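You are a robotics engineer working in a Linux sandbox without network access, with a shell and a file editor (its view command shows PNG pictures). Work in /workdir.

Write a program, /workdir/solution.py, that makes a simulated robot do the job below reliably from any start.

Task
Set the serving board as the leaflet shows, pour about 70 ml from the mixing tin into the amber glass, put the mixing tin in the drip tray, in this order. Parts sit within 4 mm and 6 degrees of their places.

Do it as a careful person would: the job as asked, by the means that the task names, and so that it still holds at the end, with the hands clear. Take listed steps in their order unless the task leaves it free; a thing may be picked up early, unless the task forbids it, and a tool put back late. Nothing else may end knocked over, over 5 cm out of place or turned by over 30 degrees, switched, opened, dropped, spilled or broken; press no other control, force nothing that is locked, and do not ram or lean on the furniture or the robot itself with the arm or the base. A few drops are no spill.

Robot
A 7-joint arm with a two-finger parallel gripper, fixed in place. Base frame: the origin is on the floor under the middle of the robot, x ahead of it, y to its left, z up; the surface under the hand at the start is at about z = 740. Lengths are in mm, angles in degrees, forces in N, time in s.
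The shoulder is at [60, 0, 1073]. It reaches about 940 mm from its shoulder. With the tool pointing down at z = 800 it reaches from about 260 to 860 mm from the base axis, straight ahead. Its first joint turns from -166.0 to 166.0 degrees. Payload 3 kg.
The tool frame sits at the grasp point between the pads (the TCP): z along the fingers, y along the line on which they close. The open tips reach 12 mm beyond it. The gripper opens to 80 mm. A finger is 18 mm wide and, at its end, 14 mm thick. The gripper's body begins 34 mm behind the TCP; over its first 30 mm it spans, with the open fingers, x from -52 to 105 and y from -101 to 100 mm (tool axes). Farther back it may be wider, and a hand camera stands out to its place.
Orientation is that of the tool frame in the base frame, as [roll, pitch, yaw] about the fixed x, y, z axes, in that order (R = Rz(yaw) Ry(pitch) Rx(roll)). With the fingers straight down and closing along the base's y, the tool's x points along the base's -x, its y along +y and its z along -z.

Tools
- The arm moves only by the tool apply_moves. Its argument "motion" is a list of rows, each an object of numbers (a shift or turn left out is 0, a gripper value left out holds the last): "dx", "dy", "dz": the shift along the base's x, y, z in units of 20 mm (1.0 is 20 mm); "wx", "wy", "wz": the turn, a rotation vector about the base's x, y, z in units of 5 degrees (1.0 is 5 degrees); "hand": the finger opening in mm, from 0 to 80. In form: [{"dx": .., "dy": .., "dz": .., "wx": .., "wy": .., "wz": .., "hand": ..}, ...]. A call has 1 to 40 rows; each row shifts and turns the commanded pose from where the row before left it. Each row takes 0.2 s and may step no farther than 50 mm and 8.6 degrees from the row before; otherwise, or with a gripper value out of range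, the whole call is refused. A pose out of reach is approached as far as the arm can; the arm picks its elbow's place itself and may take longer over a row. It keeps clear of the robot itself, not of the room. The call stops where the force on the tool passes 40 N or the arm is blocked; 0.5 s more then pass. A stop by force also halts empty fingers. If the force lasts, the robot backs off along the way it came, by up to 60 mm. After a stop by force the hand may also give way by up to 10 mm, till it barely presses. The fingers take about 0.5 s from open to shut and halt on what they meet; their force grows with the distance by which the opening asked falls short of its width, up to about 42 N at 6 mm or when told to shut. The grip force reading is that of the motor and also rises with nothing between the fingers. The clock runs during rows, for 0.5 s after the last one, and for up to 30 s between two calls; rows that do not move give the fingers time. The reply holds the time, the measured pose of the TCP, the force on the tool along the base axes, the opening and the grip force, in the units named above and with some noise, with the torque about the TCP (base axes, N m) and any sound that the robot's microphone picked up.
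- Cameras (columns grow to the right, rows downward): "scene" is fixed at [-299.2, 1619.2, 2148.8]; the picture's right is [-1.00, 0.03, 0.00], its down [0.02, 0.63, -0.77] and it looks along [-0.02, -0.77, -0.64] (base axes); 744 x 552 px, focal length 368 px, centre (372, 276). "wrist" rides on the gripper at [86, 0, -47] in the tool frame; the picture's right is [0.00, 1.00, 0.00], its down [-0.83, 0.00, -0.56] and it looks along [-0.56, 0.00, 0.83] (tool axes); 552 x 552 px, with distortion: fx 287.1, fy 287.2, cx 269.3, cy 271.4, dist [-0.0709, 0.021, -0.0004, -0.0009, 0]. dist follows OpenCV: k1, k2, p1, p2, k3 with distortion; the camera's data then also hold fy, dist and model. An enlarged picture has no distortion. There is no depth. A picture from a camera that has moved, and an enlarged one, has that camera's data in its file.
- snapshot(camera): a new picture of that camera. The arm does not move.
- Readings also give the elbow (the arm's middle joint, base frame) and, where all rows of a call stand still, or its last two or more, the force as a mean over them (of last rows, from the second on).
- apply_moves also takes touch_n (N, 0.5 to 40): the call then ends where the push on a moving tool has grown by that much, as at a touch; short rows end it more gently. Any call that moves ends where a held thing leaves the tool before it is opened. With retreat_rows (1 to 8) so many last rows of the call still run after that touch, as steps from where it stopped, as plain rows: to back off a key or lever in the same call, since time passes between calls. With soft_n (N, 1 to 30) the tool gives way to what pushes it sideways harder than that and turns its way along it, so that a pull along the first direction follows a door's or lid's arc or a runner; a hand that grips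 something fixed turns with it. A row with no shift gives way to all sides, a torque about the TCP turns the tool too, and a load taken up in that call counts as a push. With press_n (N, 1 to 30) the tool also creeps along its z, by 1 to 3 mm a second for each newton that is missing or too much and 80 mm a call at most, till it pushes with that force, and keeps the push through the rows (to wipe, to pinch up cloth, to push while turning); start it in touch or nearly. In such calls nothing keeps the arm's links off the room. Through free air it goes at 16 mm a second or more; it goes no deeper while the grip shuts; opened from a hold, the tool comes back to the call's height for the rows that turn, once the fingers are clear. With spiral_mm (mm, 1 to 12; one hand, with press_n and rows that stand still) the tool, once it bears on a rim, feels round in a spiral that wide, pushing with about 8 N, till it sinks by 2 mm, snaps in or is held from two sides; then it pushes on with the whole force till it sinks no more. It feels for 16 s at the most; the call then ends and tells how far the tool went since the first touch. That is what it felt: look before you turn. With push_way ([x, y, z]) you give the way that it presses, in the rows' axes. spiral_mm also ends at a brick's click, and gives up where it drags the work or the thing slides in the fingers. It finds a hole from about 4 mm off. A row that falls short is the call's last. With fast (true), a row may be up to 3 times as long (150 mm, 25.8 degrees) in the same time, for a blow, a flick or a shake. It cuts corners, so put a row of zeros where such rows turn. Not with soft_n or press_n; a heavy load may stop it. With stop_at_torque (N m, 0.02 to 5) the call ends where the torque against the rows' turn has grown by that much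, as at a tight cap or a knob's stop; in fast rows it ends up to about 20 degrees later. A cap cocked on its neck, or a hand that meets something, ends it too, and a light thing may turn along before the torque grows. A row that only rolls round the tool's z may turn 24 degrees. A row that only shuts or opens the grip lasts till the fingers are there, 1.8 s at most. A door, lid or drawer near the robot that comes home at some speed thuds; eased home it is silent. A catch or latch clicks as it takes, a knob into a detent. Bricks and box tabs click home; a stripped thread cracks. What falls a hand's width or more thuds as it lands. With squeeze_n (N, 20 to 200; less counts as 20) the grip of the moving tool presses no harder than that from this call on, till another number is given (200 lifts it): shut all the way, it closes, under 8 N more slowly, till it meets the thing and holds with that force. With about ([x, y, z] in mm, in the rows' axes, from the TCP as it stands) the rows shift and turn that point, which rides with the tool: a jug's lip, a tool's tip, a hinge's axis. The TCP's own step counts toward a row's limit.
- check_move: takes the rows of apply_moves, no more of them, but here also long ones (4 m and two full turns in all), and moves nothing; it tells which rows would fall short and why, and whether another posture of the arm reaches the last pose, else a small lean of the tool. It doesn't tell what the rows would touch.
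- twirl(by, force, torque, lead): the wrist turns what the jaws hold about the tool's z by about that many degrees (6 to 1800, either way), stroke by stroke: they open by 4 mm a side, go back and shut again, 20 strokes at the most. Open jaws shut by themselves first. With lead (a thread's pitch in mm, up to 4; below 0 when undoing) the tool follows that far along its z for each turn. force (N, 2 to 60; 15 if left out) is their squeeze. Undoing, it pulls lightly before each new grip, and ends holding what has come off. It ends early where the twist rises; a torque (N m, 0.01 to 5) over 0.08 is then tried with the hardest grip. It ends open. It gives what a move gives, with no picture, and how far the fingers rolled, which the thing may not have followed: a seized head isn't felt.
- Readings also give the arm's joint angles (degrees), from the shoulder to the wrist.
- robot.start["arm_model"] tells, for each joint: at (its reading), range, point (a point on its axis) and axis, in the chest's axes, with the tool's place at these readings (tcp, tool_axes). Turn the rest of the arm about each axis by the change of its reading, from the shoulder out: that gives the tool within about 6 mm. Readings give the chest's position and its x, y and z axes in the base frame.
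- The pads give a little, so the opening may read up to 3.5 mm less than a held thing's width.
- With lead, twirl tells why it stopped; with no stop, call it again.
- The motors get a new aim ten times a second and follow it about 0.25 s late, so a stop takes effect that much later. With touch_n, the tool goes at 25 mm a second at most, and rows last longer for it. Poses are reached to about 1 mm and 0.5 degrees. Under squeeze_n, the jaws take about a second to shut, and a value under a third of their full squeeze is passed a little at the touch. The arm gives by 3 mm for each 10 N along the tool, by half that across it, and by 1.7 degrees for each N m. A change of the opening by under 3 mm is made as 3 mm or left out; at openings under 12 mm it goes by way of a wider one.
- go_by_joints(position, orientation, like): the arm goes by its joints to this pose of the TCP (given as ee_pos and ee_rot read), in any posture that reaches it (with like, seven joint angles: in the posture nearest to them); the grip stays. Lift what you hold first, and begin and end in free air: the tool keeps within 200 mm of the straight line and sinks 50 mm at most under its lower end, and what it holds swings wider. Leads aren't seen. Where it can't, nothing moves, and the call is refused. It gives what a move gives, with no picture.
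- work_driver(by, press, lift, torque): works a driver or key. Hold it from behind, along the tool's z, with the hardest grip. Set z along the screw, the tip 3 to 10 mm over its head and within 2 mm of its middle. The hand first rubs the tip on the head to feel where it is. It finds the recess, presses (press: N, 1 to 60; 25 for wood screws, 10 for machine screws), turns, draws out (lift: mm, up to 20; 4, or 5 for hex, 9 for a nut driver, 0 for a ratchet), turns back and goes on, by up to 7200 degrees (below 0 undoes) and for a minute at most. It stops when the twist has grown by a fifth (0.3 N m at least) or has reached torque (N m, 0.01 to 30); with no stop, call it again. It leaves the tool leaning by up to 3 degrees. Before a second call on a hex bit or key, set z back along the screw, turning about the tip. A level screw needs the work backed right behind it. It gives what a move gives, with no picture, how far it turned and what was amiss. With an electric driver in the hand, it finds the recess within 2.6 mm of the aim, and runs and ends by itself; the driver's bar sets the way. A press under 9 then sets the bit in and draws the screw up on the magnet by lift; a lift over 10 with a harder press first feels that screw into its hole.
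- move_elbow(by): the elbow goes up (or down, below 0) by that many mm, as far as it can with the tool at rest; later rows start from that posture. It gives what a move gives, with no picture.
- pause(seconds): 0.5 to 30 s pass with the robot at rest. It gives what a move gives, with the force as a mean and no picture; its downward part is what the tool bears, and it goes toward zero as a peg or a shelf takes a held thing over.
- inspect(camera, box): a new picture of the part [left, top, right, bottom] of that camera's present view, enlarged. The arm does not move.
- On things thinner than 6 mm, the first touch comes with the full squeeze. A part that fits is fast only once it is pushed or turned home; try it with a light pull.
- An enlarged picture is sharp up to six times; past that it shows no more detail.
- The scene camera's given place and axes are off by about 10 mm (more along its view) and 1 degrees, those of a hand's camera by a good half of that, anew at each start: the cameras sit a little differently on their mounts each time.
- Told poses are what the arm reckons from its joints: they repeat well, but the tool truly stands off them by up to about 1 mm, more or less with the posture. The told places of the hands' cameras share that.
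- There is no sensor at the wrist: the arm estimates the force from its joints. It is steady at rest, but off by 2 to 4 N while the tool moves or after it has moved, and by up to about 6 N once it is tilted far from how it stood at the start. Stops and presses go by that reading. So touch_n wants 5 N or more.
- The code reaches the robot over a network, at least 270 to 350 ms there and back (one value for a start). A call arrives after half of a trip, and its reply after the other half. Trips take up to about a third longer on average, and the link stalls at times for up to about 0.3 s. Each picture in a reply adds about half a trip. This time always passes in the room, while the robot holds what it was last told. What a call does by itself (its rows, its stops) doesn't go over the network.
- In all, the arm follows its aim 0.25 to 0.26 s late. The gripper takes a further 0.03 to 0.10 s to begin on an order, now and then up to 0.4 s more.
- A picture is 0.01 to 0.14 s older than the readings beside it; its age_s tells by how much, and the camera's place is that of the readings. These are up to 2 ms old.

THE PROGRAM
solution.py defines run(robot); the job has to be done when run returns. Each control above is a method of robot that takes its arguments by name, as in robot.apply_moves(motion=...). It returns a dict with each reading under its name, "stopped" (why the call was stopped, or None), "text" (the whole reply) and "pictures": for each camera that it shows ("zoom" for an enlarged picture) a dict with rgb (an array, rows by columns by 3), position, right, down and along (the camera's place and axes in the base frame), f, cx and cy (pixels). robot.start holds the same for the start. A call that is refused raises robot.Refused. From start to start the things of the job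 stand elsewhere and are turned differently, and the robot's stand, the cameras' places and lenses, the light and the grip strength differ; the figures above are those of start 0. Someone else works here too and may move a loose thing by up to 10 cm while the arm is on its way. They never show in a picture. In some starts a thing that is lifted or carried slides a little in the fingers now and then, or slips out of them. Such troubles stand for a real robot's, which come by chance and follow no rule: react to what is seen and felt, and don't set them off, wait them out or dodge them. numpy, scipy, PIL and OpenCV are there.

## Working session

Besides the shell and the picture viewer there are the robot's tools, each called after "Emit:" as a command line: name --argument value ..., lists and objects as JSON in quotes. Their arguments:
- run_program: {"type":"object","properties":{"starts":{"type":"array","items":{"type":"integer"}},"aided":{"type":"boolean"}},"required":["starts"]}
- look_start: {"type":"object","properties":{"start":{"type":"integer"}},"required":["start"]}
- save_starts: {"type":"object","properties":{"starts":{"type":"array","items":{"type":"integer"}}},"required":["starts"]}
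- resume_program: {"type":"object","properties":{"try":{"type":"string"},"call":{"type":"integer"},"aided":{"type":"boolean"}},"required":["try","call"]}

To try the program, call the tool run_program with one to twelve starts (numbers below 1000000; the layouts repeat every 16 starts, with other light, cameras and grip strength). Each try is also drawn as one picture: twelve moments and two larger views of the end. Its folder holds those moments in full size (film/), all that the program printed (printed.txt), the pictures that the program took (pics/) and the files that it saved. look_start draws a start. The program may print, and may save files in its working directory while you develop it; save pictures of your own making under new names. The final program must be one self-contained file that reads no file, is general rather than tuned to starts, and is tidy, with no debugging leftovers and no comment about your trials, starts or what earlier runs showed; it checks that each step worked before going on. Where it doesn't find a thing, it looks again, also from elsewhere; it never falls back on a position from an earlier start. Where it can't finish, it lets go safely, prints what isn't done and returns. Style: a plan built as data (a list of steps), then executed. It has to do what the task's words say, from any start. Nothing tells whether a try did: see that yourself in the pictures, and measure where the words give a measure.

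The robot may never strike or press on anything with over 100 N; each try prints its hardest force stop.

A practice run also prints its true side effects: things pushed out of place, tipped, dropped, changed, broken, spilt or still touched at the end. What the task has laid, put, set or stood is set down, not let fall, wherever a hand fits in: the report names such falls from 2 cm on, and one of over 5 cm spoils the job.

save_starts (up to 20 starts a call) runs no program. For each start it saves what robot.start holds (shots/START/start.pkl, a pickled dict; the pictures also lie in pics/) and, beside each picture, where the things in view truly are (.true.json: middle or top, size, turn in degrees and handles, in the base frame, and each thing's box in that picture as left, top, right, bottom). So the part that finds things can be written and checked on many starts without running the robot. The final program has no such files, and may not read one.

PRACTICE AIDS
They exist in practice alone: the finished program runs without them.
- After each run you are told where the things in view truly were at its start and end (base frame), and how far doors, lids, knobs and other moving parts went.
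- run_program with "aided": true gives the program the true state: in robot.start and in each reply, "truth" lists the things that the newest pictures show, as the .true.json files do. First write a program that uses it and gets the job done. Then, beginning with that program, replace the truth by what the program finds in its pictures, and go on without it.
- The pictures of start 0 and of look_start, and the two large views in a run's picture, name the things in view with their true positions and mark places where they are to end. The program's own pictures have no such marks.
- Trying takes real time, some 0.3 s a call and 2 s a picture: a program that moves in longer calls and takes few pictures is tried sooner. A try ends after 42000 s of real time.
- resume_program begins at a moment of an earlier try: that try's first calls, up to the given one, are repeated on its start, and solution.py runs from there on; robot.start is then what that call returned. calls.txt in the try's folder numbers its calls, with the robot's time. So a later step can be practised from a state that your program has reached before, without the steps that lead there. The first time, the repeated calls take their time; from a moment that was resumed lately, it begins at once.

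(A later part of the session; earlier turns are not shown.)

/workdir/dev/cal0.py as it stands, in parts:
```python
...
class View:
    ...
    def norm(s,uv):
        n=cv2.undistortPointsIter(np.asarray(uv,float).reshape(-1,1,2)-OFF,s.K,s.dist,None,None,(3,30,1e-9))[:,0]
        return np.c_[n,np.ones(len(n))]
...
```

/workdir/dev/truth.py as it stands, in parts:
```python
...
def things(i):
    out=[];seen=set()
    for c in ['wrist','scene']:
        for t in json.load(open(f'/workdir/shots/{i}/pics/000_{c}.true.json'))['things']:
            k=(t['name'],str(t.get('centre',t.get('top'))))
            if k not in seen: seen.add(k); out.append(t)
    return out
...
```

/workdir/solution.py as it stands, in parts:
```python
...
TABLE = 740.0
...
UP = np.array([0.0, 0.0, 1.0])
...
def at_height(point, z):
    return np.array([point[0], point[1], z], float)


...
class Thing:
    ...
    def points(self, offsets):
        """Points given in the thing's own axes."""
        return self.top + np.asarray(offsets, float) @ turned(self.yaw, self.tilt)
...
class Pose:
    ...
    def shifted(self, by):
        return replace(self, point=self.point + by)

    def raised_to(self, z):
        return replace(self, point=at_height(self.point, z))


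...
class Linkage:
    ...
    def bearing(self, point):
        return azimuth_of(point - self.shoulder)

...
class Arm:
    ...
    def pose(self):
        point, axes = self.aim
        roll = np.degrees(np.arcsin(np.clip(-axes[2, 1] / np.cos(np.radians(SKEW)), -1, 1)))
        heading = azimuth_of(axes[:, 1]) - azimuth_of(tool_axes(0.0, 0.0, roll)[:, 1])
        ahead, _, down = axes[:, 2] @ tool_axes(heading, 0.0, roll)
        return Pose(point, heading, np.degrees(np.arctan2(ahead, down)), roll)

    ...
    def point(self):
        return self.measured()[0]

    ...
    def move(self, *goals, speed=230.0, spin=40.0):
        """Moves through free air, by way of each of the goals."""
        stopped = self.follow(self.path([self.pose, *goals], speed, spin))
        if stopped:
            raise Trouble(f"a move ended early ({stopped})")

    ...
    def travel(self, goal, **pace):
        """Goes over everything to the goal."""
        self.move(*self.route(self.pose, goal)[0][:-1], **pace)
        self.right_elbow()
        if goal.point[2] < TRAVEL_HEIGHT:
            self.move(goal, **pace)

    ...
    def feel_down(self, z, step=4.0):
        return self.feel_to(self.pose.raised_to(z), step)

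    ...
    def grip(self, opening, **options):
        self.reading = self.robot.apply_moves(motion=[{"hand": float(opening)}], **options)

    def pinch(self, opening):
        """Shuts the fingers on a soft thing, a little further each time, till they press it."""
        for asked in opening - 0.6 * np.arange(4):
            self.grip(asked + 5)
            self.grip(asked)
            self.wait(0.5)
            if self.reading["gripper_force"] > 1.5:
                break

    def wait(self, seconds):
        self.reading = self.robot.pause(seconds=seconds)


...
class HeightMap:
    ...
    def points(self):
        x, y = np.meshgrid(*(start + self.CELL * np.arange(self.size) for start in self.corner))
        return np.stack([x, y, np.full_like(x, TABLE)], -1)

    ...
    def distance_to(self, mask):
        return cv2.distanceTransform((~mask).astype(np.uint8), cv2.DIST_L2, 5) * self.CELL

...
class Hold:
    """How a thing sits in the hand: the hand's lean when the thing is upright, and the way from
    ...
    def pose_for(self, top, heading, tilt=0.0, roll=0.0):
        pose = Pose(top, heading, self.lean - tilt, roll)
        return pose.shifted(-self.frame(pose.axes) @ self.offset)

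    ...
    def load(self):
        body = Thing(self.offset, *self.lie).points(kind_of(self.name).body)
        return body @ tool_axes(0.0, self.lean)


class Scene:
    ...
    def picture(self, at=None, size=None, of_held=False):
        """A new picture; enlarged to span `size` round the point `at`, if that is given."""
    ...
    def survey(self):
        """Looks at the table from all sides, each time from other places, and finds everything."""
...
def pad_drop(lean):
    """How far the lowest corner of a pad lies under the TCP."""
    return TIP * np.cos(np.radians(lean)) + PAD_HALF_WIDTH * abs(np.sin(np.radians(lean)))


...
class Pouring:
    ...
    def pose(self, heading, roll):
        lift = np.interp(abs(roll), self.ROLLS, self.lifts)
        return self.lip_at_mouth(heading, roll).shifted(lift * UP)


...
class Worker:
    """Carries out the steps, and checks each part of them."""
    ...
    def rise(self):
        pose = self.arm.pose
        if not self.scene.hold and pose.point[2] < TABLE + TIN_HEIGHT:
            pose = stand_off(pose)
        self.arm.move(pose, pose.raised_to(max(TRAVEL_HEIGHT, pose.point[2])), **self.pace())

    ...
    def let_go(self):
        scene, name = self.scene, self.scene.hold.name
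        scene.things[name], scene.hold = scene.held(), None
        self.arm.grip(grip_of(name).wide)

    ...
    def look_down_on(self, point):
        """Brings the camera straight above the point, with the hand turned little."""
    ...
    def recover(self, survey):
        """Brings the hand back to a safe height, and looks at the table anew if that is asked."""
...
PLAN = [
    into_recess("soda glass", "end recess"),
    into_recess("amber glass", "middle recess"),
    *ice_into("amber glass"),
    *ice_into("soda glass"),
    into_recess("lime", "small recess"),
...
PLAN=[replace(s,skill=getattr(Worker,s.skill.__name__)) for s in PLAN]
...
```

View /workdir/dev/v.png

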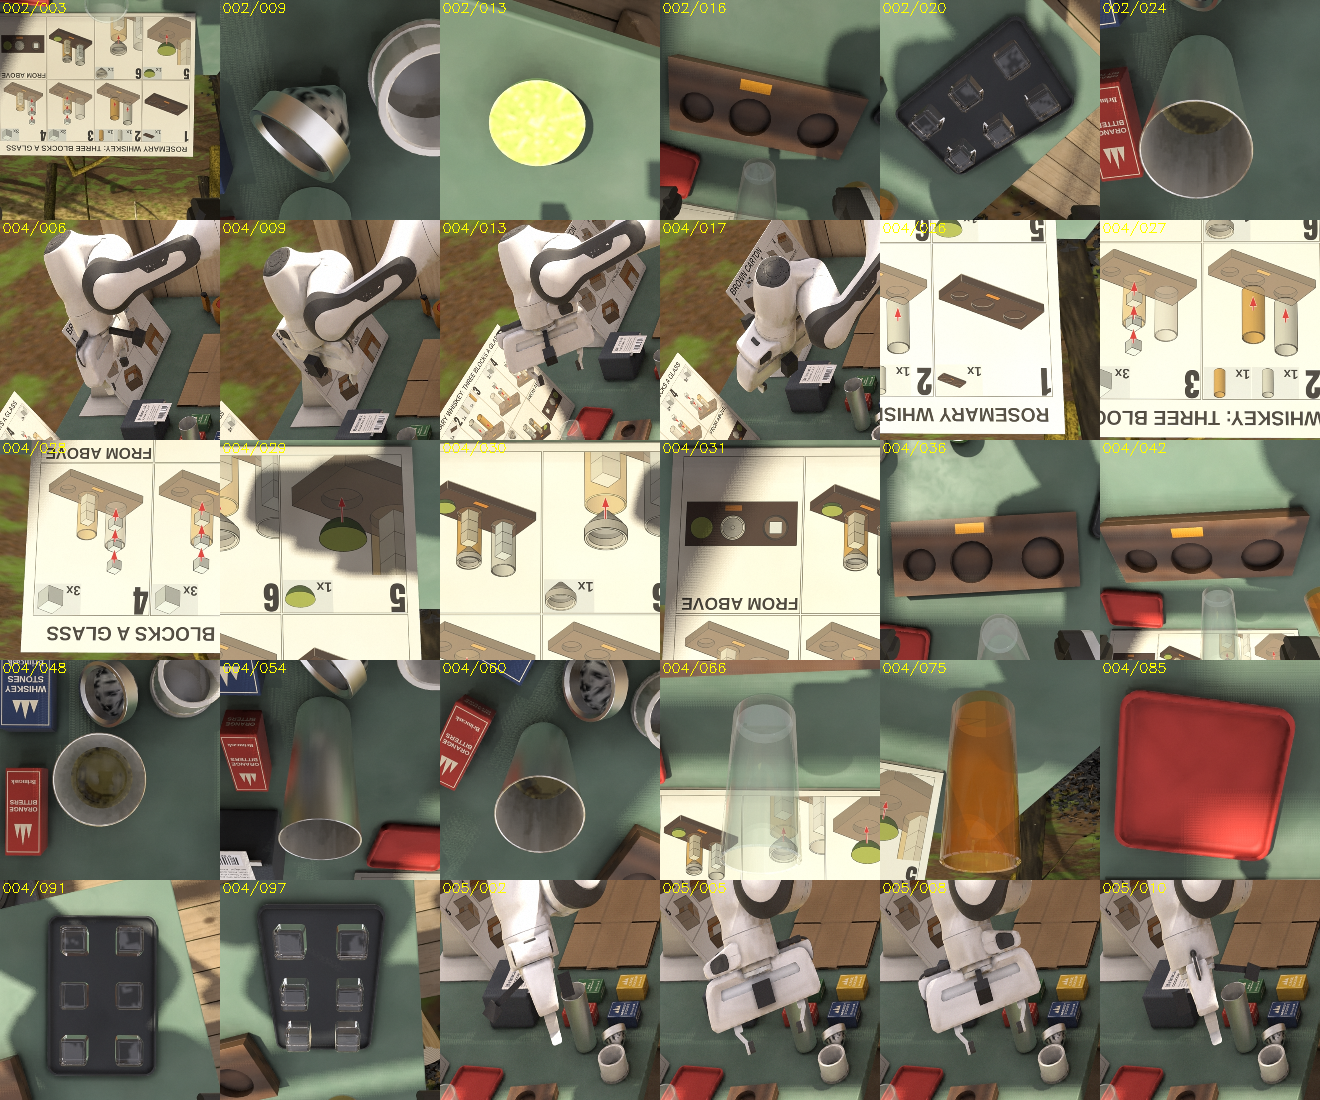

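```bash
cd /workdir
for s in 0 1 3 7 21 27; do echo "== $s"; grep -E "take ice|release|\] ice " runs/017_start$s/printed.txt | awk '/take ice/{t=$0} /release/{r=$0} /\] ice /{print t; print r; print $0}' | sed -E 's/ +\[[0-9|]+\]//; s/lie.*//; s/take ice block//; s/release \[[^]]*\]//; s/ j \[.*//' | paste - - - | cut -c1-210; done
```

```text
== 0
  2 [0.  0.  4.6] lean 10 turn -143 	   err [ 0.4 -0.8  0.4] yaw -1 tilt 0	 ice [([-1.0, 0.1, -44.0], -2, 0)]
  0 [0.  0.  4.6] lean 10 turn -51 	   err [-0.4 -0.5 -1.1] yaw 0 tilt 0	 ice [([-1.0, 0.1, -44.0], -2, 0), ([-1.0, 0.1, -15.0], -1, 0)]
  0 [0. 0. 6.] lean 0 turn 126 	   err [ 0.1 -0.7 -0.3] yaw -0 tilt 0	 ice [([-0.1, -1.0, 14.0], -1, 0), ([-1.0, 0.1, -44.0], -2, 0), ([-1.0, 0.1, -15.0], -1, 0)]
  1 [0. 0. 6.] lean 0 turn 124 	   err [ 0.3 -0.4  0.4] yaw 1 tilt 0	 ice [([0.0, 0.0, -44.0], -1, 0)]
  2 [0. 0. 6.] lean 0 turn -152 	   err [ 0.2 -1.4  0.1] yaw -0 tilt 0	 ice [([-3.1, -1.8, -15.0], -2, 0), ([-1.0, 0.1, -44.0], -1, 0)]
  3 [0.  0.  4.6] lean 10 turn -149 	   err [ 0.2 -0.3  0.2] yaw -0 tilt 0	 ice [([-3.1, -1.8, -15.0], -2, 0), ([-0.1, -2.0, 14.0], 0, 0), ([-1.0, 0.1, -44.0], -1, 0)]
== 1
  4 [0.  0.  4.6] lean 10 turn -139 	   err [ 0.8 -0.7 -0.8] yaw -0 tilt 0	 ice [([-0.7, -0.7, -44.0], 0, 0)]
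  0 [0.  0.  4.6] lean 10 turn -136 	   err [ 0.3 -0.2  3.7] yaw 0 tilt 0	 ice [([0.0, 0.0, -44.0], 0, 0), ([-0.7, -0.7, -15.0], 0, 0)]
  2 [0.  0.  4.6] lean 10 turn -131 	   err [-0.  -0.5 -0.5] yaw -0 tilt 0	 ice [([0.0, 0.0, -44.0], 0, 0), ([0.0, 0.0, -15.0], 0, 0), ([1.4, -0.0, 14.0], -1, 0)]
  3 [0.  0.  4.6] lean 10 turn -133 	   err [ 0.5 -1.6  3.7] yaw -0 tilt 1	 ice [([2.1, 0.7, -44.0], 0, 0)]
  1 [0.  0.  4.6] lean 10 turn -136 	   err [-0.7  0.1  1. ] yaw 0 tilt 0	 ice [([2.0, -6.4, -15.0], 0, 0), ([2.1, 0.7, -44.0], 1, 0)]
  0 [0.  0.  3.1] lean 30 turn -129 	   err [-0.5 -0.4  1.3] yaw 0 tilt 0	 ice [([2.0, -5.0, -15.0], 0, 0), ([2.1, 0.7, -44.0], 1, 0), ([-0.6, 6.4, 14.0], 1, 3)]
== 3
  4 [0.  0.  4.6] lean 10 turn -122 	   err [-1.3  0.3 -0.3] yaw 0 tilt 0	 ice [([-1.4, 1.4, -44.0], 0, 0)]
  1 [0.  0.  4.6] lean 10 turn 145 	   err [-1.4  1.7  0.3] yaw 0 tilt 0	 ice [([1.3, -4.3, -15.0], 1, 0), ([-1.4, 1.4, -44.0], 0, 0)]
  3 [0.  0.  4.6] lean 10 turn -124 	   err [-1.1 -0.1 -1. ] yaw 0 tilt 0	 ice [([1.3, -4.3, -15.0], 1, 0), ([-1.4, 1.4, -44.0], 0, 0), ([1.4, 1.4, 14.0], 0, 0)]
  5 [0.  0.  4.6] lean -10 turn -127 	   err [-1.4  0.4 -0.4] yaw 0 tilt 0	 ice [([0.7, 0.7, -44.0], 0, 0)]
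  2 [0.  0.  4.6] lean 10 turn -34 	   err [-1.7  0.6 -0.1] yaw -0 tilt 0	 ice [([0.1, 4.2, -15.0], 17, 0), ([0.7, 0.7, -44.0], 0, 0)]
  0 [0.  0.  4.6] lean 10 turn 65 	   err [-1.9  1.6 -0.3] yaw 0 tilt 1	 ice [([0.8, 4.9, -15.0], 17, 0), ([0.0, 1.4, -44.0], 0, 0), ([2.8, -0.1, 14.0], 0, 0)]
== 7
  0 [0.  0.  3.6] lean 20 turn -36 	   err [-0.9  1.6  0.3] yaw -0 tilt 0	 ice [([2.8, 1.4, -44.0], -2, 0)]
  4 [0.  0.  4.6] lean 10 turn -135 	   err [0.8 0.3 0.4] yaw -0 tilt 0	 ice [([1.4, 1.4, -15.0], 3, 0), ([2.8, 1.4, -44.0], -2, 0)]
  2 [0.  0.  4.6] lean 10 turn -131 	   err [0.3 1.4 0.1] yaw -0 tilt 0	 ice [([1.4, 1.4, -15.0], 3, 0), ([-0.0, 1.4, 14.0], 0, 0), ([2.8, 1.4, -44.0], -2, 0)]
  3 [0. 0. 6.] lean 0 turn 142 	   err [ 0.9  0.8 -0.1] yaw -0 tilt 0	 ice [([-4.2, -1.4, -44.0], 10, 0)]
  5 [0. 0. 3.] lean 40 turn -37 	   err [0.3 0.9 0.5] yaw -0 tilt 0	 ice [([-3.5, -0.7, -44.0], 10, 0), ([1.4, 0.0, -15.0], -2, 0)]
  1 [0. 0. 3.] lean 40 turn -124 	   err [-0.3  1.5  1.1] yaw -0 tilt 0	 ice [([-3.5, -0.7, -44.0], 10, 0), ([2.8, 1.4, -15.0], -2, 0), ([2.8, 1.4, 14.0], -1, 0)]
== 21
  2 [0. 0. 6.] lean 0 turn -145 	   err [ 0.5  0.4 -0.4] yaw 1 tilt 0	 ice [([0.0, 0.0, -44.0], -1, 0)]
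  4 [0.  0.  4.6] lean 10 turn -55 	   err [ 0.2  0.3 -0.7] yaw -0 tilt 0	 ice [([2.2, 0.6, -15.0], 1, 0), ([0.0, 0.0, -44.0], 0, 0)]
  5 [0.  0.  4.6] lean 10 turn -51 	   err [-0.   0.4  0.6] yaw -0 tilt 0	 ice [([2.2, 0.6, -15.0], 1, 0), ([0.0, 0.0, -44.0], 0, 0), ([-0.6, 2.2, 14.0], -1, 0)]
  1 [0.  0.  3.1] lean 30 turn -50 	   err [ 1.  -0.6  0. ] yaw -0 tilt 1	 ice [([-1.5, -1.3, -44.0], 10, 0)]
  3 [0.  0.  3.1] lean 30 turn -48 	   err [-0.4  1.2  6.2] yaw -0 tilt 0	 ice [([-1.5, -1.3, -44.0], 10, 0), ([1.4, -0.1, -15.0], -1, 0)]
  0 [0.  0.  3.1] lean 30 turn -63 	   err [ 0.5 -0.2  0.1] yaw -1 tilt 0	 ice [([2.8, -0.1, -44.0], 10, 0), ([5.0, 0.5, -15.0], 0, 0), ([-5.7, -1.1, 14.0], -1, 0)]
== 27
  0 [0.  0.  4.6] lean 10 turn 148 	   err [ 0.3 -0.1 -0.1] yaw 0 tilt 0	 ice [([0.8, 0.7, -44.0], 0, 0)]
  2 [0.  0.  4.6] lean 10 turn 147 	   err [ 0.  -0.3  4.2] yaw 0 tilt 0	 ice [([0.8, 0.7, -15.0], 0, 0), ([0.8, 0.7, -44.0], 0, 0)]
  4 [0.  0.  4.6] lean 10 turn -126 	   err [ 0.6 -0.8 -0.4] yaw -0 tilt 0	 ice [([0.8, 2.1, 14.0], 0, 0), ([0.8, 2.1, -15.0], 0, 0), ([0.8, 0.7, -44.0], 0, 0)]
  1 [0.  0.  4.6] lean 10 turn -133 	   err [0.4 0.1 0.3] yaw -0 tilt 0	 ice [([0.0, 0.0, -44.0], 0, 0)]
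  3 [0.  0.  4.6] lean 10 turn -35 	   err [0.1 0.3 0.5] yaw 1 tilt 0	 ice [([0.0, 0.0, -44.0], 0, 0), ([2.8, -0.2, -15.0], 0, 0)]
  5 [0.  0.  3.1] lean 30 turn -121 	   err [-0.6  0.7 -0.3] yaw -0 tilt 0	 ice [([0.7, -0.8, -44.0], 0, 0), ([2.8, -0.2, -15.0], 0, 0), ([1.4, -0.1, 14.0], 0, 0)]
```

```bash
cd /workdir; cat > dev/drop1.py <<'E'

# ---- drop experiment ----
import pickle as _pk, traceback as _tb
def run(robot):
    res=[]
    try: _go(robot,res)
    except Exception: print(_tb.format_exc()[-600:])
    _pk.dump(res,open('drops.pkl','wb')); print(len(res))
def _cubes(arm): return [t for t in arm.reading['truth'] if t['name']=='ice block']
def _near(arm,p): return min(_cubes(arm),key=lambda t:np.linalg.norm(np.array(t['centre'])-p))
def _go(robot,res):
    w=Worker(robot); arm,scene=w.arm,w.scene; scene.survey()
    step=replace(PLAN[2],onto='board',at=(0,0,200.))
    def fetch():
        for _ in range(4):
            try: w.fetch(step); return
            except Trouble as e: print(e); w.recover(True)
    fetch(); name=scene.hold.name
    room=scene.room(name); free=room.distance_to(~scene.table|(room.heights>0))
    P=room.points(); reach=np.hypot(P[...,0]-60,P[...,1]); free[(reach<380)|(reach>650)]=0
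    tall=room.distance_to(room.heights>800); k=np.minimum(free*1.6,tall).argmax(); S=P.reshape(-1,3)[k]; print(S,free.flat[k],tall.flat[k])
    H=arm.linkage.bearing(S)+170
    def put(z):
        p=scene.hold.pose_for(S+z*UP,H); arm.travel(p.raised_to(1050)); arm.move(p.shifted(20*UP)); arm.feel_down(p.point[2]-1); w.let_go(); w.rise()
    put(29.)
    def loop(variants,n,base):
        w.look_down_on(S); scene.picture(); arm.move(Pose(S+150*UP,H,0.))
        at=S+(14.5+29*base)*UP
        for i in range(n):
            for v in variants:
                c=_near(arm,at); top=np.array(c['centre'])*[1,1,0]+(TABLE+29*(1+(c['centre'][2]>775)))*UP
                if c['tilt']>3 and abs(c['tilt']-90)>3 and c['tilt']<177: print('tilted',c); return
                hold=Hold('ice block',v.get('lean',0.),np.array([v.get('ahead',0.),0,v.get('depth',6.)]))
                p=hold.pose_for(top,H+wrap(c['yaw']-H,90)+v.get('slant',0))
                arm.grip(48); arm.move(p.shifted(28*UP),p,speed=200.)
                arm.grip(v.get('shut',0),squeeze_n=v.get('sq',200))
                goal=S+(29+119.5)*UP; Hd=H
                if base:
                    arm.move(p.shifted(40*UP)); b=_near(arm,S+14.5*UP); goal=at_height(b['centre'],goal[2]); Hd=H+wrap(b['yaw']-H,90)
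                q=hold.pose_for(goal,Hd).raised_to(TABLE+128+pad_drop(hold.lean)+2.5)
                arm.move(*([] if base else [p.shifted(30*UP)]),q)
                if 'relax' in v: arm.grip(v['relax'])
                if v.get('wait'): arm.wait(v['wait'])
                before=_near(arm,arm.point); rd={k:arm.reading[k] for k in('opening','gripper_force','ee_pos','ee_rot')}
                mode=v.get('open',44)
                if mode=='slow': arm.reading=robot.apply_moves(motion=[{'hand':float(h)} for h in (23,26,29.3,33,40)])
                else: arm.grip(mode)
                arm.wait(0.5)
                after=_near(arm,at_height(before['centre'],at[2])); at=np.array(after['centre'])
                res.append(dict(v=v,base=base,before=before,after=after,rd=rd,H=Hd,b0=b if base else None,b1=_near(arm,at_height(at,754.5))))
                if base and at[2]<775: print('fell off'); return
    loop(VARIANTS,N,0)
    c=_near(arm,S+14.5*UP); S=at_height(c['centre'],TABLE); H=H+wrap(c['yaw']-H,90); arm.grip(44); w.rise()
    del scene.things[name]; scene.ice_left-=1; scene.fresh=True
    fetch(); put(58.)
    loop(VARIANTS,N,1)
E
cat > dev/dropshow.py <<'E'
import sys,glob,pickle,numpy as np,collections
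def wrap(a,p): return (a+p/2)%p-p/2
G=collections.defaultdict(list)
for f in sorted(sum([glob.glob(f'/workdir/runs/{a}*/drops.pkl') for a in sys.argv[1].split(',')],[])):
    for r in pickle.load(open(f,'rb')):
        d=np.subtract(r['after']['centre'],r['before']['centre'])[:2]; h=np.radians(r['H'])
        G[(r['base'],str(r['v']))].append((d@[np.cos(h),np.sin(h)],d@[-np.sin(h),np.cos(h)],wrap(r['after']['yaw']-r['before']['yaw'],90),r['rd']['gripper_force'],r['before']['tilt']))
for k in sorted(G):
    a=np.array(G[k]); r=np.hypot(a[:,0],a[:,1])
    print(k[0],k[1].replace("'",'').ljust(52),len(a),'mean',a[:,:3].mean(0).round(1),'sd',a[:,:3].std(0).round(1),'max',r.max().round(1),abs(a[:,2]).max(),'bad',int(((r>3.5)|(abs(a[:,2])>5)).sum()),'F',a[:,3].mean().round(0))
    if len(sys.argv)>2: print('    ',' '.join(f'{x:.0f},{y:.0f},{t:.0f}' for x,y,t,*_ in a))
E
cat src/*.py dev/drop1.py > solution.py; cat >> solution.py <<'E'
N=3
VARIANTS=[dict(lean=10.,depth=4.6),dict(depth=6.),dict(depth=11.5),dict(depth=6.,sq=20),dict(depth=6.,open='slow'),dict(depth=6.,open=80),dict(depth=6.,wait=1.5),dict(depth=6.,relax=28.2),dict(depth=6.,ahead=3.),dict(depth=0.)]
E
python -m py_compile solution.py
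```

```text
(no output)
```

Emit:
run_program --starts '[1,21,7]' --aided true

```text
start 1: the program ran to its end; ended at 336 s after 179 calls; force stops 1, the hardest at 40 N; side effects: none; picture: runs/018_start1/film.png
truly, at the start (base frame, mm): serving board middle [294.0, 494.0, 752.0], turned -44.0 degrees; amber glass middle [437.0, 513.0, 810.0], turned 166.0 degrees; soda glass middle [277.0, 720.0, 810.0], turned -124.0 degrees; ice block middle [21.0, 585.0, 758.0], turned -47.0 degrees; ice block middle [62.0, 541.0, 758.0], turned -47.0 degrees; ice block middle [65.0, 626.0, 758.0], turned -47.0 degrees; ice block middle [106.0, 582.0, 758.0], turned -47.0 degrees; ice block middle [109.0, 667.0, 758.0], turned -47.0 degrees; ice block middle [150.0, 623.0, 758.0], turned -47.0 degrees; cone strainer middle [409.0, 332.0, 762.0], turned 112.0 degrees; garnish lime middle [239.0, 346.0, 752.0], turned -57.0 degrees; mixing tin middle [161.0, 459.0, 803.0], turned -100.0 degrees; serve drips top [538.0, 378.0, 744.0], turned -46.0 degrees
truly, at the end (base frame, mm): serving board middle [294.0, 494.0, 752.0], turned -44.0 degrees; amber glass middle [437.0, 513.0, 810.0], turned 166.0 degrees; soda glass middle [277.0, 720.0, 810.0], turned -124.0 degrees; ice block middle [21.0, 585.0, 758.0], turned -47.0 degrees; ice block middle [62.0, 541.0, 758.0], turned -47.0 degrees; ice block middle [65.0, 626.0, 758.0], turned -47.0 degrees; ice block middle [106.0, 582.0, 758.0], turned -47.0 degrees; ice block middle [109.0, 667.0, 758.0], turned -47.0 degrees; ice block middle [432.0, 251.0, 754.0], turned -155.0 degrees; cone strainer middle [409.0, 329.0, 758.0], turned 122.0 degrees; garnish lime middle [239.0, 346.0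, 752.0], turned -57.0 degrees; mixing tin middle [161.0, 459.0, 803.0], turned -100.0 degrees; serve drips top [538.0, 378.0, 744.0], turned -46.0 degrees; strainer rest middle [346.0, 276.0, 760.0], turned -45.0 degrees; whiskey stones box middle [453.0, 163.0, 753.0], turned -45.0 degrees; bitters box middle [530.0, 240.0, 756.0], turned -45.0 degrees
[431.43324058 251.24953881 740.        ] 55.52559 178.17676
ion.py", line 1693, in run
    try: _go(robot,res)
         ~~~^^^^^^^^^^^
  File "solution.py", line 1739, in _go
    loop(VARIANTS,N,0)
    ~~~~^^^^^^^^^^^^^^
  File "solution.py", line 1722, in loop
    arm.grip(48); arm.move(p.shifted(28*UP),p,speed=200.)
                  ~~~~~~~~^^^^^^^^^^^^^^^^^^^^^^^^^^^^^^^
  File "solution.py", line 265, in move
    raise Trouble(f"a move ended early ({stopped})")
<run_path>.Trouble: a move ended early (stopped in row 6: the force on the tool passed its limit at 40 N (the readings are from after the stop); the commanded pose is now the measured one)

22

start 21: the program ran to its end; ended at 120 s after 47 calls; force stops 0; side effects: none; picture: runs/018_start21/film.png
truly, at the start (base frame, mm): serving board middle [263.0, 641.0, 752.0], turned -42.0 degrees; amber glass middle [361.0, 737.0, 810.0], turned 19.0 degrees; soda glass middle [181.0, 568.0, 810.0], turned 33.0 degrees; ice block middle [21.0, 766.0, 758.0], turned -51.0 degrees; ice block middle [59.0, 719.0, 758.0], turned -51.0 degrees; ice block middle [68.0, 803.0, 758.0], turned -51.0 degrees; ice block middle [106.0, 757.0, 758.0], turned -51.0 degrees; ice block middle [115.0, 841.0, 758.0], turned -51.0 degrees; ice block middle [152.0, 794.0, 758.0], turned -51.0 degrees; cone strainer middle [449.0, 425.0, 762.0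], turned -78.0 degrees; garnish lime middle [257.0, 479.0, 752.0], turned -52.0 degrees; mixing tin middle [440.0, 550.0, 803.0], turned 73.0 degrees; serve drips top [519.0, 648.0, 744.0], turned -45.0 degrees
truly, at the end (base frame, mm): serving board middle [263.0, 641.0, 752.0], turned -42.0 degrees; amber glass middle [361.0, 737.0, 810.0], turned 19.0 degrees; soda glass middle [181.0, 568.0, 810.0], turned 33.0 degrees; ice block middle [390.0, 334.0, 754.0], turned -107.0 degrees; ice block middle [59.0, 719.0, 758.0], turned -51.0 degrees; ice block middle [68.0, 803.0, 758.0], turned -51.0 degrees; ice block middle [106.0, 757.0, 758.0], turned -51.0 degrees; ice block middle [115.0, 841.0, 758.0], turned -51.0 degrees; ice block middle [152.0, 794.0, 758.0], turned -51.0 degrees; cone strainer middle [449.0, 425.0, 762.0], turned -78.0 degrees; garnish lime middle [257.0, 479.0, 752.0], turned -52.0 degrees; mixing tin middle [440.0, 550.0, 803.0], turned 73.0 degrees; serve drips top [519.0, 648.0, 744.0], turned -45.0 degrees; whiskey stones box middle [452.0, 304.0, 753.0], turned -45.0 degrees; strainer rest middle [346.0, 417.0, 760.0], turned -45.0 degrees; bitters box middle [530.0, 382.0, 756.0], turned -45.0 degrees
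[375.7060774  334.76326711 740.        ] 53.54419 199.81396
Traceback (most recent call last):
  File "solution.py", line 1693, in run
    try: _go(robot,res)
         ~~~^^^^^^^^^^^
  File "solution.py", line 1739, in _go
    loop(VARIANTS,N,0)
    ~~~~^^^^^^^^^^^^^^
  File "solution.py", line 1728, in loop
    arm.move(*([] if base else [p.shifted(30*UP)]),q)
    ~~~~~~~~^^^^^^^^^^^^^^^^^^^^^^^^^^^^^^^^^^^^^^^^^
  File "solution.py", line 265, in move
    raise Trouble(f"a move ended early ({stopped})")
<run_path>.Trouble: a move ended early (stopped in row 6: the held thing left the tool; the commanded pose is now the measured one)

0

start 7: the program ran to its end; ended at 618 s after 370 calls; force stops 1, the hardest at 40 N; side effects: serve ice on the floor; picture: runs/018_start7/film.png
truly, at the start (base frame, mm): serving board middle [307.0, 477.0, 752.0], turned -45.0 degrees; amber glass middle [358.0, 640.0, 810.0], turned 65.0 degrees; soda glass middle [209.0, 409.0, 810.0], turned -72.0 degrees; ice block middle [71.0, 580.0, 758.0], turned -45.0 degrees; ice block middle [113.0, 537.0, 758.0], turned -45.0 degrees; ice block middle [113.0, 622.0, 758.0], turned -45.0 degrees; ice block middle [156.0, 580.0, 758.0], turned -45.0 degrees; ice block middle [156.0, 665.0, 758.0], turned -45.0 degrees; ice block middle [198.0, 622.0, 758.0], turned -45.0 degrees; cone strainer middle [604.0, 387.0, 762.0], turned -120.0 degrees; garnish lime middle [402.0, 527.0, 752.0], turned -49.0 degrees; mixing tin middle [495.0, 304.0, 803.0], turned -42.0 degrees; serve drips top [595.0, 419.0, 744.0], turned 140.0 degrees
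truly, at the end (base frame, mm): serving board middle [307.0, 477.0, 752.0], turned -45.0 degrees; amber glass middle [358.0, 640.0, 810.0], turned 65.0 degrees; soda glass middle [209.0, 409.0, 810.0], turned -72.0 degrees; ice block middle [424.0, -97.0, 14.0], turned 117.0 degrees; ice block middle [285.0, 301.0, 754.0], turned -49.0 degrees; ice block middle [113.0, 622.0, 758.0], turned -45.0 degrees; ice block middle [156.0, 580.0, 758.0], turned -45.0 degrees; ice block middle [156.0, 665.0, 758.0], turned -45.0 degrees; ice block middle [198.0, 622.0, 758.0], turned -45.0 degrees; cone strainer middle [604.0, 387.0, 762.0], turned -120.0 degrees; garnish lime middle [402.0, 527.0, 752.0], turned -49.0 degrees; mixing tin middle [495.0, 304.0, 803.0], turned -42.0 degrees; serve drips top [595.0, 419.0, 744.0], turned 140.0 degrees; strainer rest middle [382.0, 240.0, 760.0], turned -45.0 degrees; whiskey stones box middle [488.0, 127.0, 753.0], turned -45.0 degrees; bitters box middle [566.0, 205.0, 756.0], turned -45.0 degrees
[297.96343459 299.4402123  740.        ] 69.52559 112.344185
fell off
46
```

```bash
cd /workdir; python dev/dropshow.py 018 v
```

```text
0 {depth: 0.0}                                         5 mean [ 2.3 -2.8  0.2] sd [4.5 4.4 0.4] max 16.0 1.0 bad 1 F 29.0
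     0,0,0 0,0,0 0,0,0 0,-3,1 11,-11,0
0 {depth: 11.5}                                        5 mean [ 0.1 -0.6  0. ] sd [0.8 1.5 0. ] max 3.6 0.0 bad 1 F 29.0
     0,0,0 -1,-1,0 1,1,0 0,0,0 1,-3,0
0 {depth: 6.0, ahead: 3.0}                             5 mean [ 2.3 -2.9 -0.2] sd [4.2 5.3 0.4] max 17.3 1.0 bad 1 F 29.0
     -0,-1,0 0,0,0 1,0,-1 0,0,0 11,-14,0
0 {depth: 6.0, open: slow}                             5 mean [ 0.1 -0.3  0. ] sd [0.6 0.6 0. ] max 1.4 0.0 bad 0 F 29.0
     -1,0,0 1,-1,0 0,0,0 0,0,0 1,-1,0
0 {depth: 6.0, open: 80}                               5 mean [-2.8 -0.4  0. ] sd [5.  8.9 0. ] max 18.0 0.0 bad 2 F 29.0
     -0,-15,0 -1,0,0 0,0,0 -13,13,0 0,0,0
0 {depth: 6.0, relax: 28.2}                            5 mean [0. 0. 0.] sd [0. 0. 0.] max 0.0 0.0 bad 0 F 9.0
     0,0,0 0,0,0 0,0,0 0,0,0 0,0,0
0 {depth: 6.0, sq: 20}                                 5 mean [-0.1 -0.5  0. ] sd [0.2 0.6 0. ] max 1.4 0.0 bad 0 F 21.0
     0,0,0 -0,-1,0 0,0,0 0,0,0 0,-1,0
0 {depth: 6.0, wait: 1.5}                              5 mean [ 0.3 -0.5  0. ] sd [0.4 0.8 0. ] max 2.2 0.0 bad 0 F 29.0
     0,0,0 0,0,0 0,0,0 1,-1,0 1,-2,0
0 {depth: 6.0}                                         6 mean [ 2.3 -0.9  0.3] sd [6.7 1.9 0.5] max 17.0 1.0 bad 2 F 31.0
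     0,0,0 0,0,0 0,0,1 -3,-5,1 0,0,0 17,-0,0
0 {lean: 10.0, depth: 4.6}                             6 mean [ 2.3 -0.2  0.2] sd [5.3 0.3 0.4] max 14.2 1.0 bad 1 F 31.0
     0,0,1 0,0,0 0,0,0 14,-1,0 -1,-1,0 0,0,0
1 {depth: 0.0}                                         1 mean [-2.3  3.4 -1. ] sd [0. 0. 0.] max 4.1 1.0 bad 1 F 22.0
     -2,3,-1
1 {depth: 11.5}                                        2 mean [ 1.   1.8 -1.5] sd [0.5 3.2 1.5] max 5.0 3.0 bad 1 F 22.0
     1,-1,-3 0,5,0
1 {depth: 6.0, ahead: 3.0}                             1 mean [-0.7  0.7  0. ] sd [0. 0. 0.] max 1.0 0.0 bad 0 F 22.0
     -1,1,0
1 {depth: 6.0, open: slow}                             2 mean [-0.8  1.4 -1. ] sd [0.8 1.4 1. ] max 3.2 2.0 bad 0 F 22.0
     0,0,0 -2,3,-2
1 {depth: 6.0, open: 80}                               2 mean [-2.5  0.2  0. ] sd [2.5 0.2 0. ] max 5.0 0.0 bad 1 F 22.0
     0,0,0 -5,0,0
1 {depth: 6.0, relax: 28.2}                            1 mean [0.7 0.7 0. ] sd [0. 0. 0.] max 1.0 0.0 bad 0 F 22.0
     1,1,0
1 {depth: 6.0, sq: 20}                                 2 mean [ 0.4 -0.3 -0.5] sd [1.  0.4 0.5] max 1.4 1.0 bad 0 F 22.0
     -1,-1,0 1,0,-1
1 {depth: 6.0, wait: 1.5}                              1 mean [0. 0. 0.] sd [0. 0. 0.] max 0.0 0.0 bad 0 F 22.0
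     0,0,0
1 {depth: 6.0}                                         2 mean [-3.   3.4 -1.5] sd [2.7 2.3 0.5] max 5.8 2.0 bad 2 F 22.0
     -6,1,-2 -0,6,-1
1 {lean: 10.0, depth: 4.6}                             2 mean [0. 0. 0.] sd [0.7 0.7 0. ] max 1.0 0.0 bad 0 F 22.0
     -1,-1,0 1,1,0
```

```bash
cd /workdir
python - <<'E'
s=open('dev/drop1.py').read()
s=s.replace("""            for v in variants:
                c=_near""","""            for v in variants:
              try:
                c=_near""").replace("""print('fell off'); return
""","""print('fell off'); return
              except Trouble as e: print(str(e)[20:70]); arm.grip(48); arm.wait(1.); arm.move(arm.pose.raised_to(900.))
""").replace("if 'relax' in v: arm.grip(v['relax'])","if 'relax' in v: arm.grip(v['relax']+(arm.opening if v['relax']<5 else 0))")
s=s.replace("rd={k:","rd={'op0':op0}|{k:").replace("                if 'relax' in v","                op0=arm.opening\n                if 'relax' in v")
s=s.replace("""                if mode=='slow'""","""                if mode=='step': arm.grip(v['relax']+3.1); arm.grip(44)
                elif mode=='slow'""")
open('dev/drop1.py','w').write(s)
E
cat src/*.py dev/drop1.py > solution.py; cat >> solution.py <<'E'
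N=8
VARIANTS=[dict(relax=28.2),dict(relax=28.2,wait=1.),dict(relax=28.6,wait=1.),dict(relax=28.2,wait=1.,open='step'),dict(relax=28.2,wait=1.,lean=30.,depth=3.1),dict(relax=27.8,wait=1.),dict(relax=29.3)]
E
python -m py_compile solution.py
```

```text
(no output)
```

Emit:
run_program --starts '[0,7,3]' --aided true

```text
start 0: the program ran to its end; ended at 1036 s after 608 calls; force stops 0; side effects: none; picture: runs/019_start0/film.png
truly, at the start (base frame, mm): serving board middle [634.0, 179.0, 752.0], turned -86.0 degrees; amber glass middle [755.0, 392.0, 810.0], turned -177.0 degrees; soda glass middle [752.0, 201.0, 810.0], turned -73.0 degrees; ice block middle [478.0, 461.0, 758.0], turned -104.0 degrees; ice block middle [463.0, 403.0, 758.0], turned -104.0 degrees; ice block middle [536.0, 447.0, 758.0], turned -104.0 degrees; ice block middle [522.0, 389.0, 758.0], turned -104.0 degrees; ice block middle [594.0, 433.0, 758.0], turned -104.0 degrees; ice block middle [580.0, 374.0, 758.0], turned -104.0 degrees; cone strainer middle [482.0, -71.0, 758.0], turned 7.0 degrees; garnish lime middle [449.0, 139.0, 752.0], turned 168.0 degrees; mixing tin middle [564.0, -85.0, 803.0], turned 4.0 degrees; serve drips top [797.0, 37.0, 744.0], turned 173.0 degrees
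truly, at the end (base frame, mm): serving board middle [634.0, 179.0, 752.0], turned -86.0 degrees; amber glass middle [755.0, 392.0, 810.0], turned -177.0 degrees; soda glass middle [752.0, 201.0, 810.0], turned -73.0 degrees; ice block middle [478.0, 461.0, 758.0], turned -104.0 degrees; ice block middle [463.0, 403.0, 758.0], turned -104.0 degrees; ice block middle [536.0, 447.0, 758.0], turned -104.0 degrees; ice block middle [522.0, 389.0, 758.0], turned -104.0 degrees; ice block middle [487.0, 251.0, 754.0], turned -161.0 degrees; ice block middle [503.0, 186.0, 754.0], turned -94.0 degrees; cone strainer middle [482.0, -71.0, 758.0], turned 7.0 degrees; garnish lime middle [449.0, 139.0, 752.0], turned 168.0 degrees; mixing tin middle [564.0, -85.0, 803.0], turned 4.0 degrees; serve drips top [797.0, 37.0, 744.0], turned 173.0 degrees; ice tray middle [529.0, 418.0, 744.0], turned -104.0 degrees; strainer rest middle [472.0, -7.0, 760.0], turned -67.0 degrees; drip tray middle [797.0, 37.0, 746.0], turned 173.0 degrees
[487.62923002 246.09171627 740.        ] 88.0 244.26978
the arm fell short)
fell off
67

start 7: the program ran to its end; ended at 905 s after 565 calls; force stops 3, the hardest at 40 N; side effects: none; picture: runs/019_start7/film.png
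truly, at the start (base frame, mm): serving board middle [307.0, 477.0, 752.0], turned -45.0 degrees; amber glass middle [358.0, 640.0, 810.0], turned 65.0 degrees; soda glass middle [209.0, 409.0, 810.0], turned -72.0 degrees; ice block middle [71.0, 580.0, 758.0], turned -45.0 degrees; ice block middle [113.0, 537.0, 758.0], turned -45.0 degrees; ice block middle [113.0, 622.0, 758.0], turned -45.0 degrees; ice block middle [156.0, 580.0, 758.0], turned -45.0 degrees; ice block middle [156.0, 665.0, 758.0], turned -45.0 degrees; ice block middle [198.0, 622.0, 758.0], turned -45.0 degrees; cone strainer middle [604.0, 387.0, 762.0], turned -120.0 degrees; garnish lime middle [402.0, 527.0, 752.0], turned -49.0 degrees; mixing tin middle [495.0, 304.0, 803.0], turned -42.0 degrees; serve drips top [595.0, 419.0, 744.0], turned 140.0 degrees
truly, at the end (base frame, mm): serving board middle [307.0, 477.0, 752.0], turned -45.0 degrees; amber glass middle [358.0, 640.0, 810.0], turned 65.0 degrees; soda glass middle [207.0, 409.0, 810.0], turned -76.0 degrees; ice block middle [71.0, 580.0, 758.0], turned -45.0 degrees; ice block middle [113.0, 537.0, 758.0], turned -45.0 degrees; ice block middle [263.0, 354.0, 754.0], turned 109.0 degrees; ice block middle [301.0, 302.0, 754.0], turned -49.0 degrees; ice block middle [156.0, 665.0, 758.0], turned -45.0 degrees; ice block middle [198.0, 622.0, 758.0], turned -45.0 degrees; cone strainer middle [604.0, 387.0, 762.0], turned -120.0 degrees; garnish lime middle [402.0, 527.0, 752.0], turned -49.0 degrees; mixing tin middle [495.0, 304.0, 803.0], turned -42.0 degrees; serve drips top [595.0, 419.0, 744.0], turned 140.0 degrees; strainer rest middle [382.0, 240.0, 760.0], turned -45.0 degrees; whiskey stones box middle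 [488.0, 127.0, 753.0], turned -45.0 degrees; bitters box middle [566.0, 205.0, 756.0], turned -45.0 degrees
[298.37686917 299.3804246  740.        ] 69.95659 111.56901
the arm fell short)
fell off
62

start 3: the program ran to its end; ended at 820 s after 459 calls; force stops 3, the hardest at 64 N; side effects: none; picture: runs/019_start3/film.png
truly, at the start (base frame, mm): serving board middle [349.0, 604.0, 752.0], turned -44.0 degrees; amber glass middle [336.0, 462.0, 810.0], turned -72.0 degrees; soda glass middle [301.0, 833.0, 810.0], turned -91.0 degrees; ice block middle [93.0, 694.0, 758.0], turned -39.0 degrees; ice block middle [140.0, 656.0, 758.0], turned -39.0 degrees; ice block middle [131.0, 741.0, 758.0], turned -39.0 degrees; ice block middle [178.0, 703.0, 758.0], turned -39.0 degrees; ice block middle [168.0, 787.0, 758.0], turned -39.0 degrees; ice block middle [215.0, 750.0, 758.0], turned -39.0 degrees; cone strainer middle [211.0, 588.0, 762.0], turned 72.0 degrees; garnish lime middle [542.0, 471.0, 752.0], turned -154.0 degrees; mixing tin middle [461.0, 785.0, 803.0], turned -14.0 degrees; serve drips top [565.0, 628.0, 744.0], turned -66.0 degrees
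truly, at the end (base frame, mm): serving board middle [349.0, 604.0, 752.0], turned -44.0 degrees; amber glass middle [336.0, 462.0, 810.0], turned -72.0 degrees; soda glass middle [301.0, 833.0, 810.0], turned -91.0 degrees; ice block middle [93.0, 694.0, 758.0], turned -39.0 degrees; ice block middle [139.0, 656.0, 758.0], turned -37.0 degrees; ice block middle [131.0, 741.0, 758.0], turned -39.0 degrees; ice block middle [178.0, 703.0, 758.0], turned -39.0 degrees; ice block middle [500.0, 368.0, 754.0], turned 121.0 degrees; ice block middle [215.0, 750.0, 758.0], turned -39.0 degrees; cone strainer middle [211.0, 588.0, 762.0], turned 72.0 degrees; garnish lime middle [542.0, 471.0, 752.0], turned -154.0 degrees; mixing tin middle [461.0, 785.0, 803.0], turned -14.0 degrees; serve drips top [565.0, 628.0, 744.0], turned -66.0 degrees; whiskey stones box middle [524.0, 305.0, 753.0], turned -46.0 degrees; strainer rest middle [417.0, 417.0, 760.0], turned -45.0 degrees; bitters box middle [601.0, 382.0, 756.0], turned -45.0 degrees
a move ended early (stopped in row 3: the held thing left the tool; the commanded pose is now the measured one)
[506.01662029 394.69976941 740.        ] 57.11939 153.42017
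the arm fell short)
stopped in row 8: the force on the tool passed its
stopped in row 9: the force on the tool passed its
stopped in row 7: the force on the tool passed its
the arm fell short)
call last):
  File "solution.py", line 1693, in run
    try: _go(robot,res)
         ~~~^^^^^^^^^^^
  File "solution.py", line 1743, in _go
    loop(VARIANTS,N,0)
    ~~~~^^^^^^^^^^^^^^
  File "solution.py", line 1742, in loop
    except Trouble as e: print(str(e)[20:70]); arm.grip(48); arm.wait(1.); arm.move(arm.pose.raised_to(900.))
                                                                           ~~~~~~~~^^^^^^^^^^^^^^^^^^^^^^^^^^
  File "solution.py", line 265, in move
    raise Trouble(f"a move ended early ({stopped})")
<run_path>.Trouble: a move ended early (the arm fell short)

45
```

```bash
cd /workdir; python dev/dropshow.py 019 v
```

```text
0 {relax: 27.8, wait: 1.0}                             22 mean [0.6 0.4 0. ] sd [3.8 2.1 0.8] max 17.8 3.0 bad 2 F 28.0
     0,0,0 0,0,0 0,0,0 0,0,0 -0,-1,0 0,0,0 0,0,0 0,0,0 0,0,0 -0,9,0 -1,-0,-1 0,0,0 0,0,0 0,0,0 18,-1,3 -2,1,0 -1,-1,0 -1,-1,-1 1,1,-1 0,0,-1 -1,2,1 0,0,0
0 {relax: 28.2, wait: 1.0, lean: 30.0, depth: 3.1}     21 mean [ 0.7 -0.9  0. ] sd [4.  3.  0.2] max 17.0 1.0 bad 4 F 21.0
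     0,0,0 0,0,0 0,0,0 0,0,0 0,0,0 0,0,0 0,0,0 -10,1,1 0,0,0 0,0,0 0,0,0 0,0,0 -0,1,0 0,0,0 1,-1,0 5,-0,0 8,-8,0 0,0,0 12,-12,0 0,0,0 0,0,0
0 {relax: 28.2, wait: 1.0, open: step}                 21 mean [2.5 1.3 0.4] sd [4.9 5.1 1.6] max 26.0 7.0 bad 5 F 17.0
     0,0,0 0,0,0 0,0,0 0,-2,0 0,0,0 0,0,0 0,0,0 0,0,0 4,2,7 8,7,0 1,1,0 0,0,0 0,0,0 19,18,0 0,0,-1 9,-9,0 -1,-1,0 3,2,0 0,0,0 11,11,2 0,0,0
0 {relax: 28.2, wait: 1.0}                             23 mean [-0.1 -0.4  0.3] sd [0.6 2.1 1. ] max 10.4 5.0 bad 1 F 15.0
     0,0,0 0,0,0 -1,0,0 -1,-10,0 0,0,0 0,0,0 0,0,0 0,0,0 0,0,0 0,0,0 -2,0,5 0,0,0 0,0,0 0,0,0 0,0,0 0,0,0 0,0,0 0,0,0 1,0,0 0,0,0 0,0,1 0,0,0 0,0,1
0 {relax: 28.2}                                        23 mean [ 0.3 -0.5 -0.1] sd [4.  2.  0.3] max 15.3 1.0 bad 3 F 14.0
     0,0,0 0,0,0 0,0,0 -2,-2,0 0,0,0 0,0,0 0,0,0 0,0,0 0,0,0 0,0,0 0,0,-1 15,0,0 0,0,0 0,0,0 -11,-10,0 0,0,0 4,-0,0 0,0,0 0,0,0 0,0,0 0,0,0 0,0,0 1,-1,-1
0 {relax: 28.6, wait: 1.0}                             23 mean [-0.4  0.4 -0.1] sd [2.  2.1 0.3] max 14.0 1.0 bad 1 F 19.0
     0,0,0 0,0,0 0,0,0 0,0,0 0,0,0 0,0,0 0,0,0 0,0,0 0,0,0 1,1,0 0,0,0 0,0,0 0,0,0 0,0,0 0,0,0 0,0,0 0,0,0 0,0,-1 0,0,0 -1,-1,-1 0,0,0 -10,10,0 0,0,0
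0 {relax: 29.3}                                        22 mean [0. 0. 0.] sd [0. 0. 0.] max 0.0 0.0 bad 0 F 0.0
     0,0,0 0,0,0 0,0,0 0,0,0 0,0,0 0,0,0 0,0,0 0,0,0 0,0,0 0,0,0 0,0,0 0,0,0 0,0,0 0,0,0 0,0,0 0,0,0 0,0,0 0,0,0 0,0,0 0,0,0 0,0,0 0,0,0
1 {relax: 27.8, wait: 1.0}                             2 mean [-0.4  2.3  0.5] sd [0.  3.3 0.5] max 5.7 1.0 bad 1 F 32.0
     -0,-1,1 -0,6,0
1 {relax: 28.2, wait: 1.0, lean: 30.0, depth: 3.1}     3 mean [-1.2 -1.1  0. ] sd [0.9 1.6 0.8] max 3.2 1.0 bad 0 F 35.0
     -0,-3,1 -1,-1,-1 -2,1,0
1 {relax: 28.2, wait: 1.0, open: step}                 3 mean [0. 0. 0.] sd [0. 0. 0.] max 0.0 0.0 bad 0 F 7.0
     0,0,0 0,0,0 0,0,0
1 {relax: 28.2, wait: 1.0}                             3 mean [0. 0. 0.] sd [0. 0. 0.] max 0.0 0.0 bad 0 F 7.0
     0,0,0 0,0,0 0,0,0
1 {relax: 28.2}                                        3 mean [-1.2  0.2  0. ] sd [1.7 0.2 0. ] max 3.6 0.0 bad 1 F 7.0
     0,0,0 0,0,0 -4,0,0
1 {relax: 28.6, wait: 1.0}                             3 mean [0. 0. 0.] sd [0. 0. 0.] max 0.0 0.0 bad 0 F 0.0
     0,0,0 0,0,0 0,0,0
1 {relax: 29.3}                                        2 mean [0. 0. 0.] sd [0. 0. 0.] max 0.0 0.0 bad 0 F 0.0
     0,0,0 0,0,0
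```

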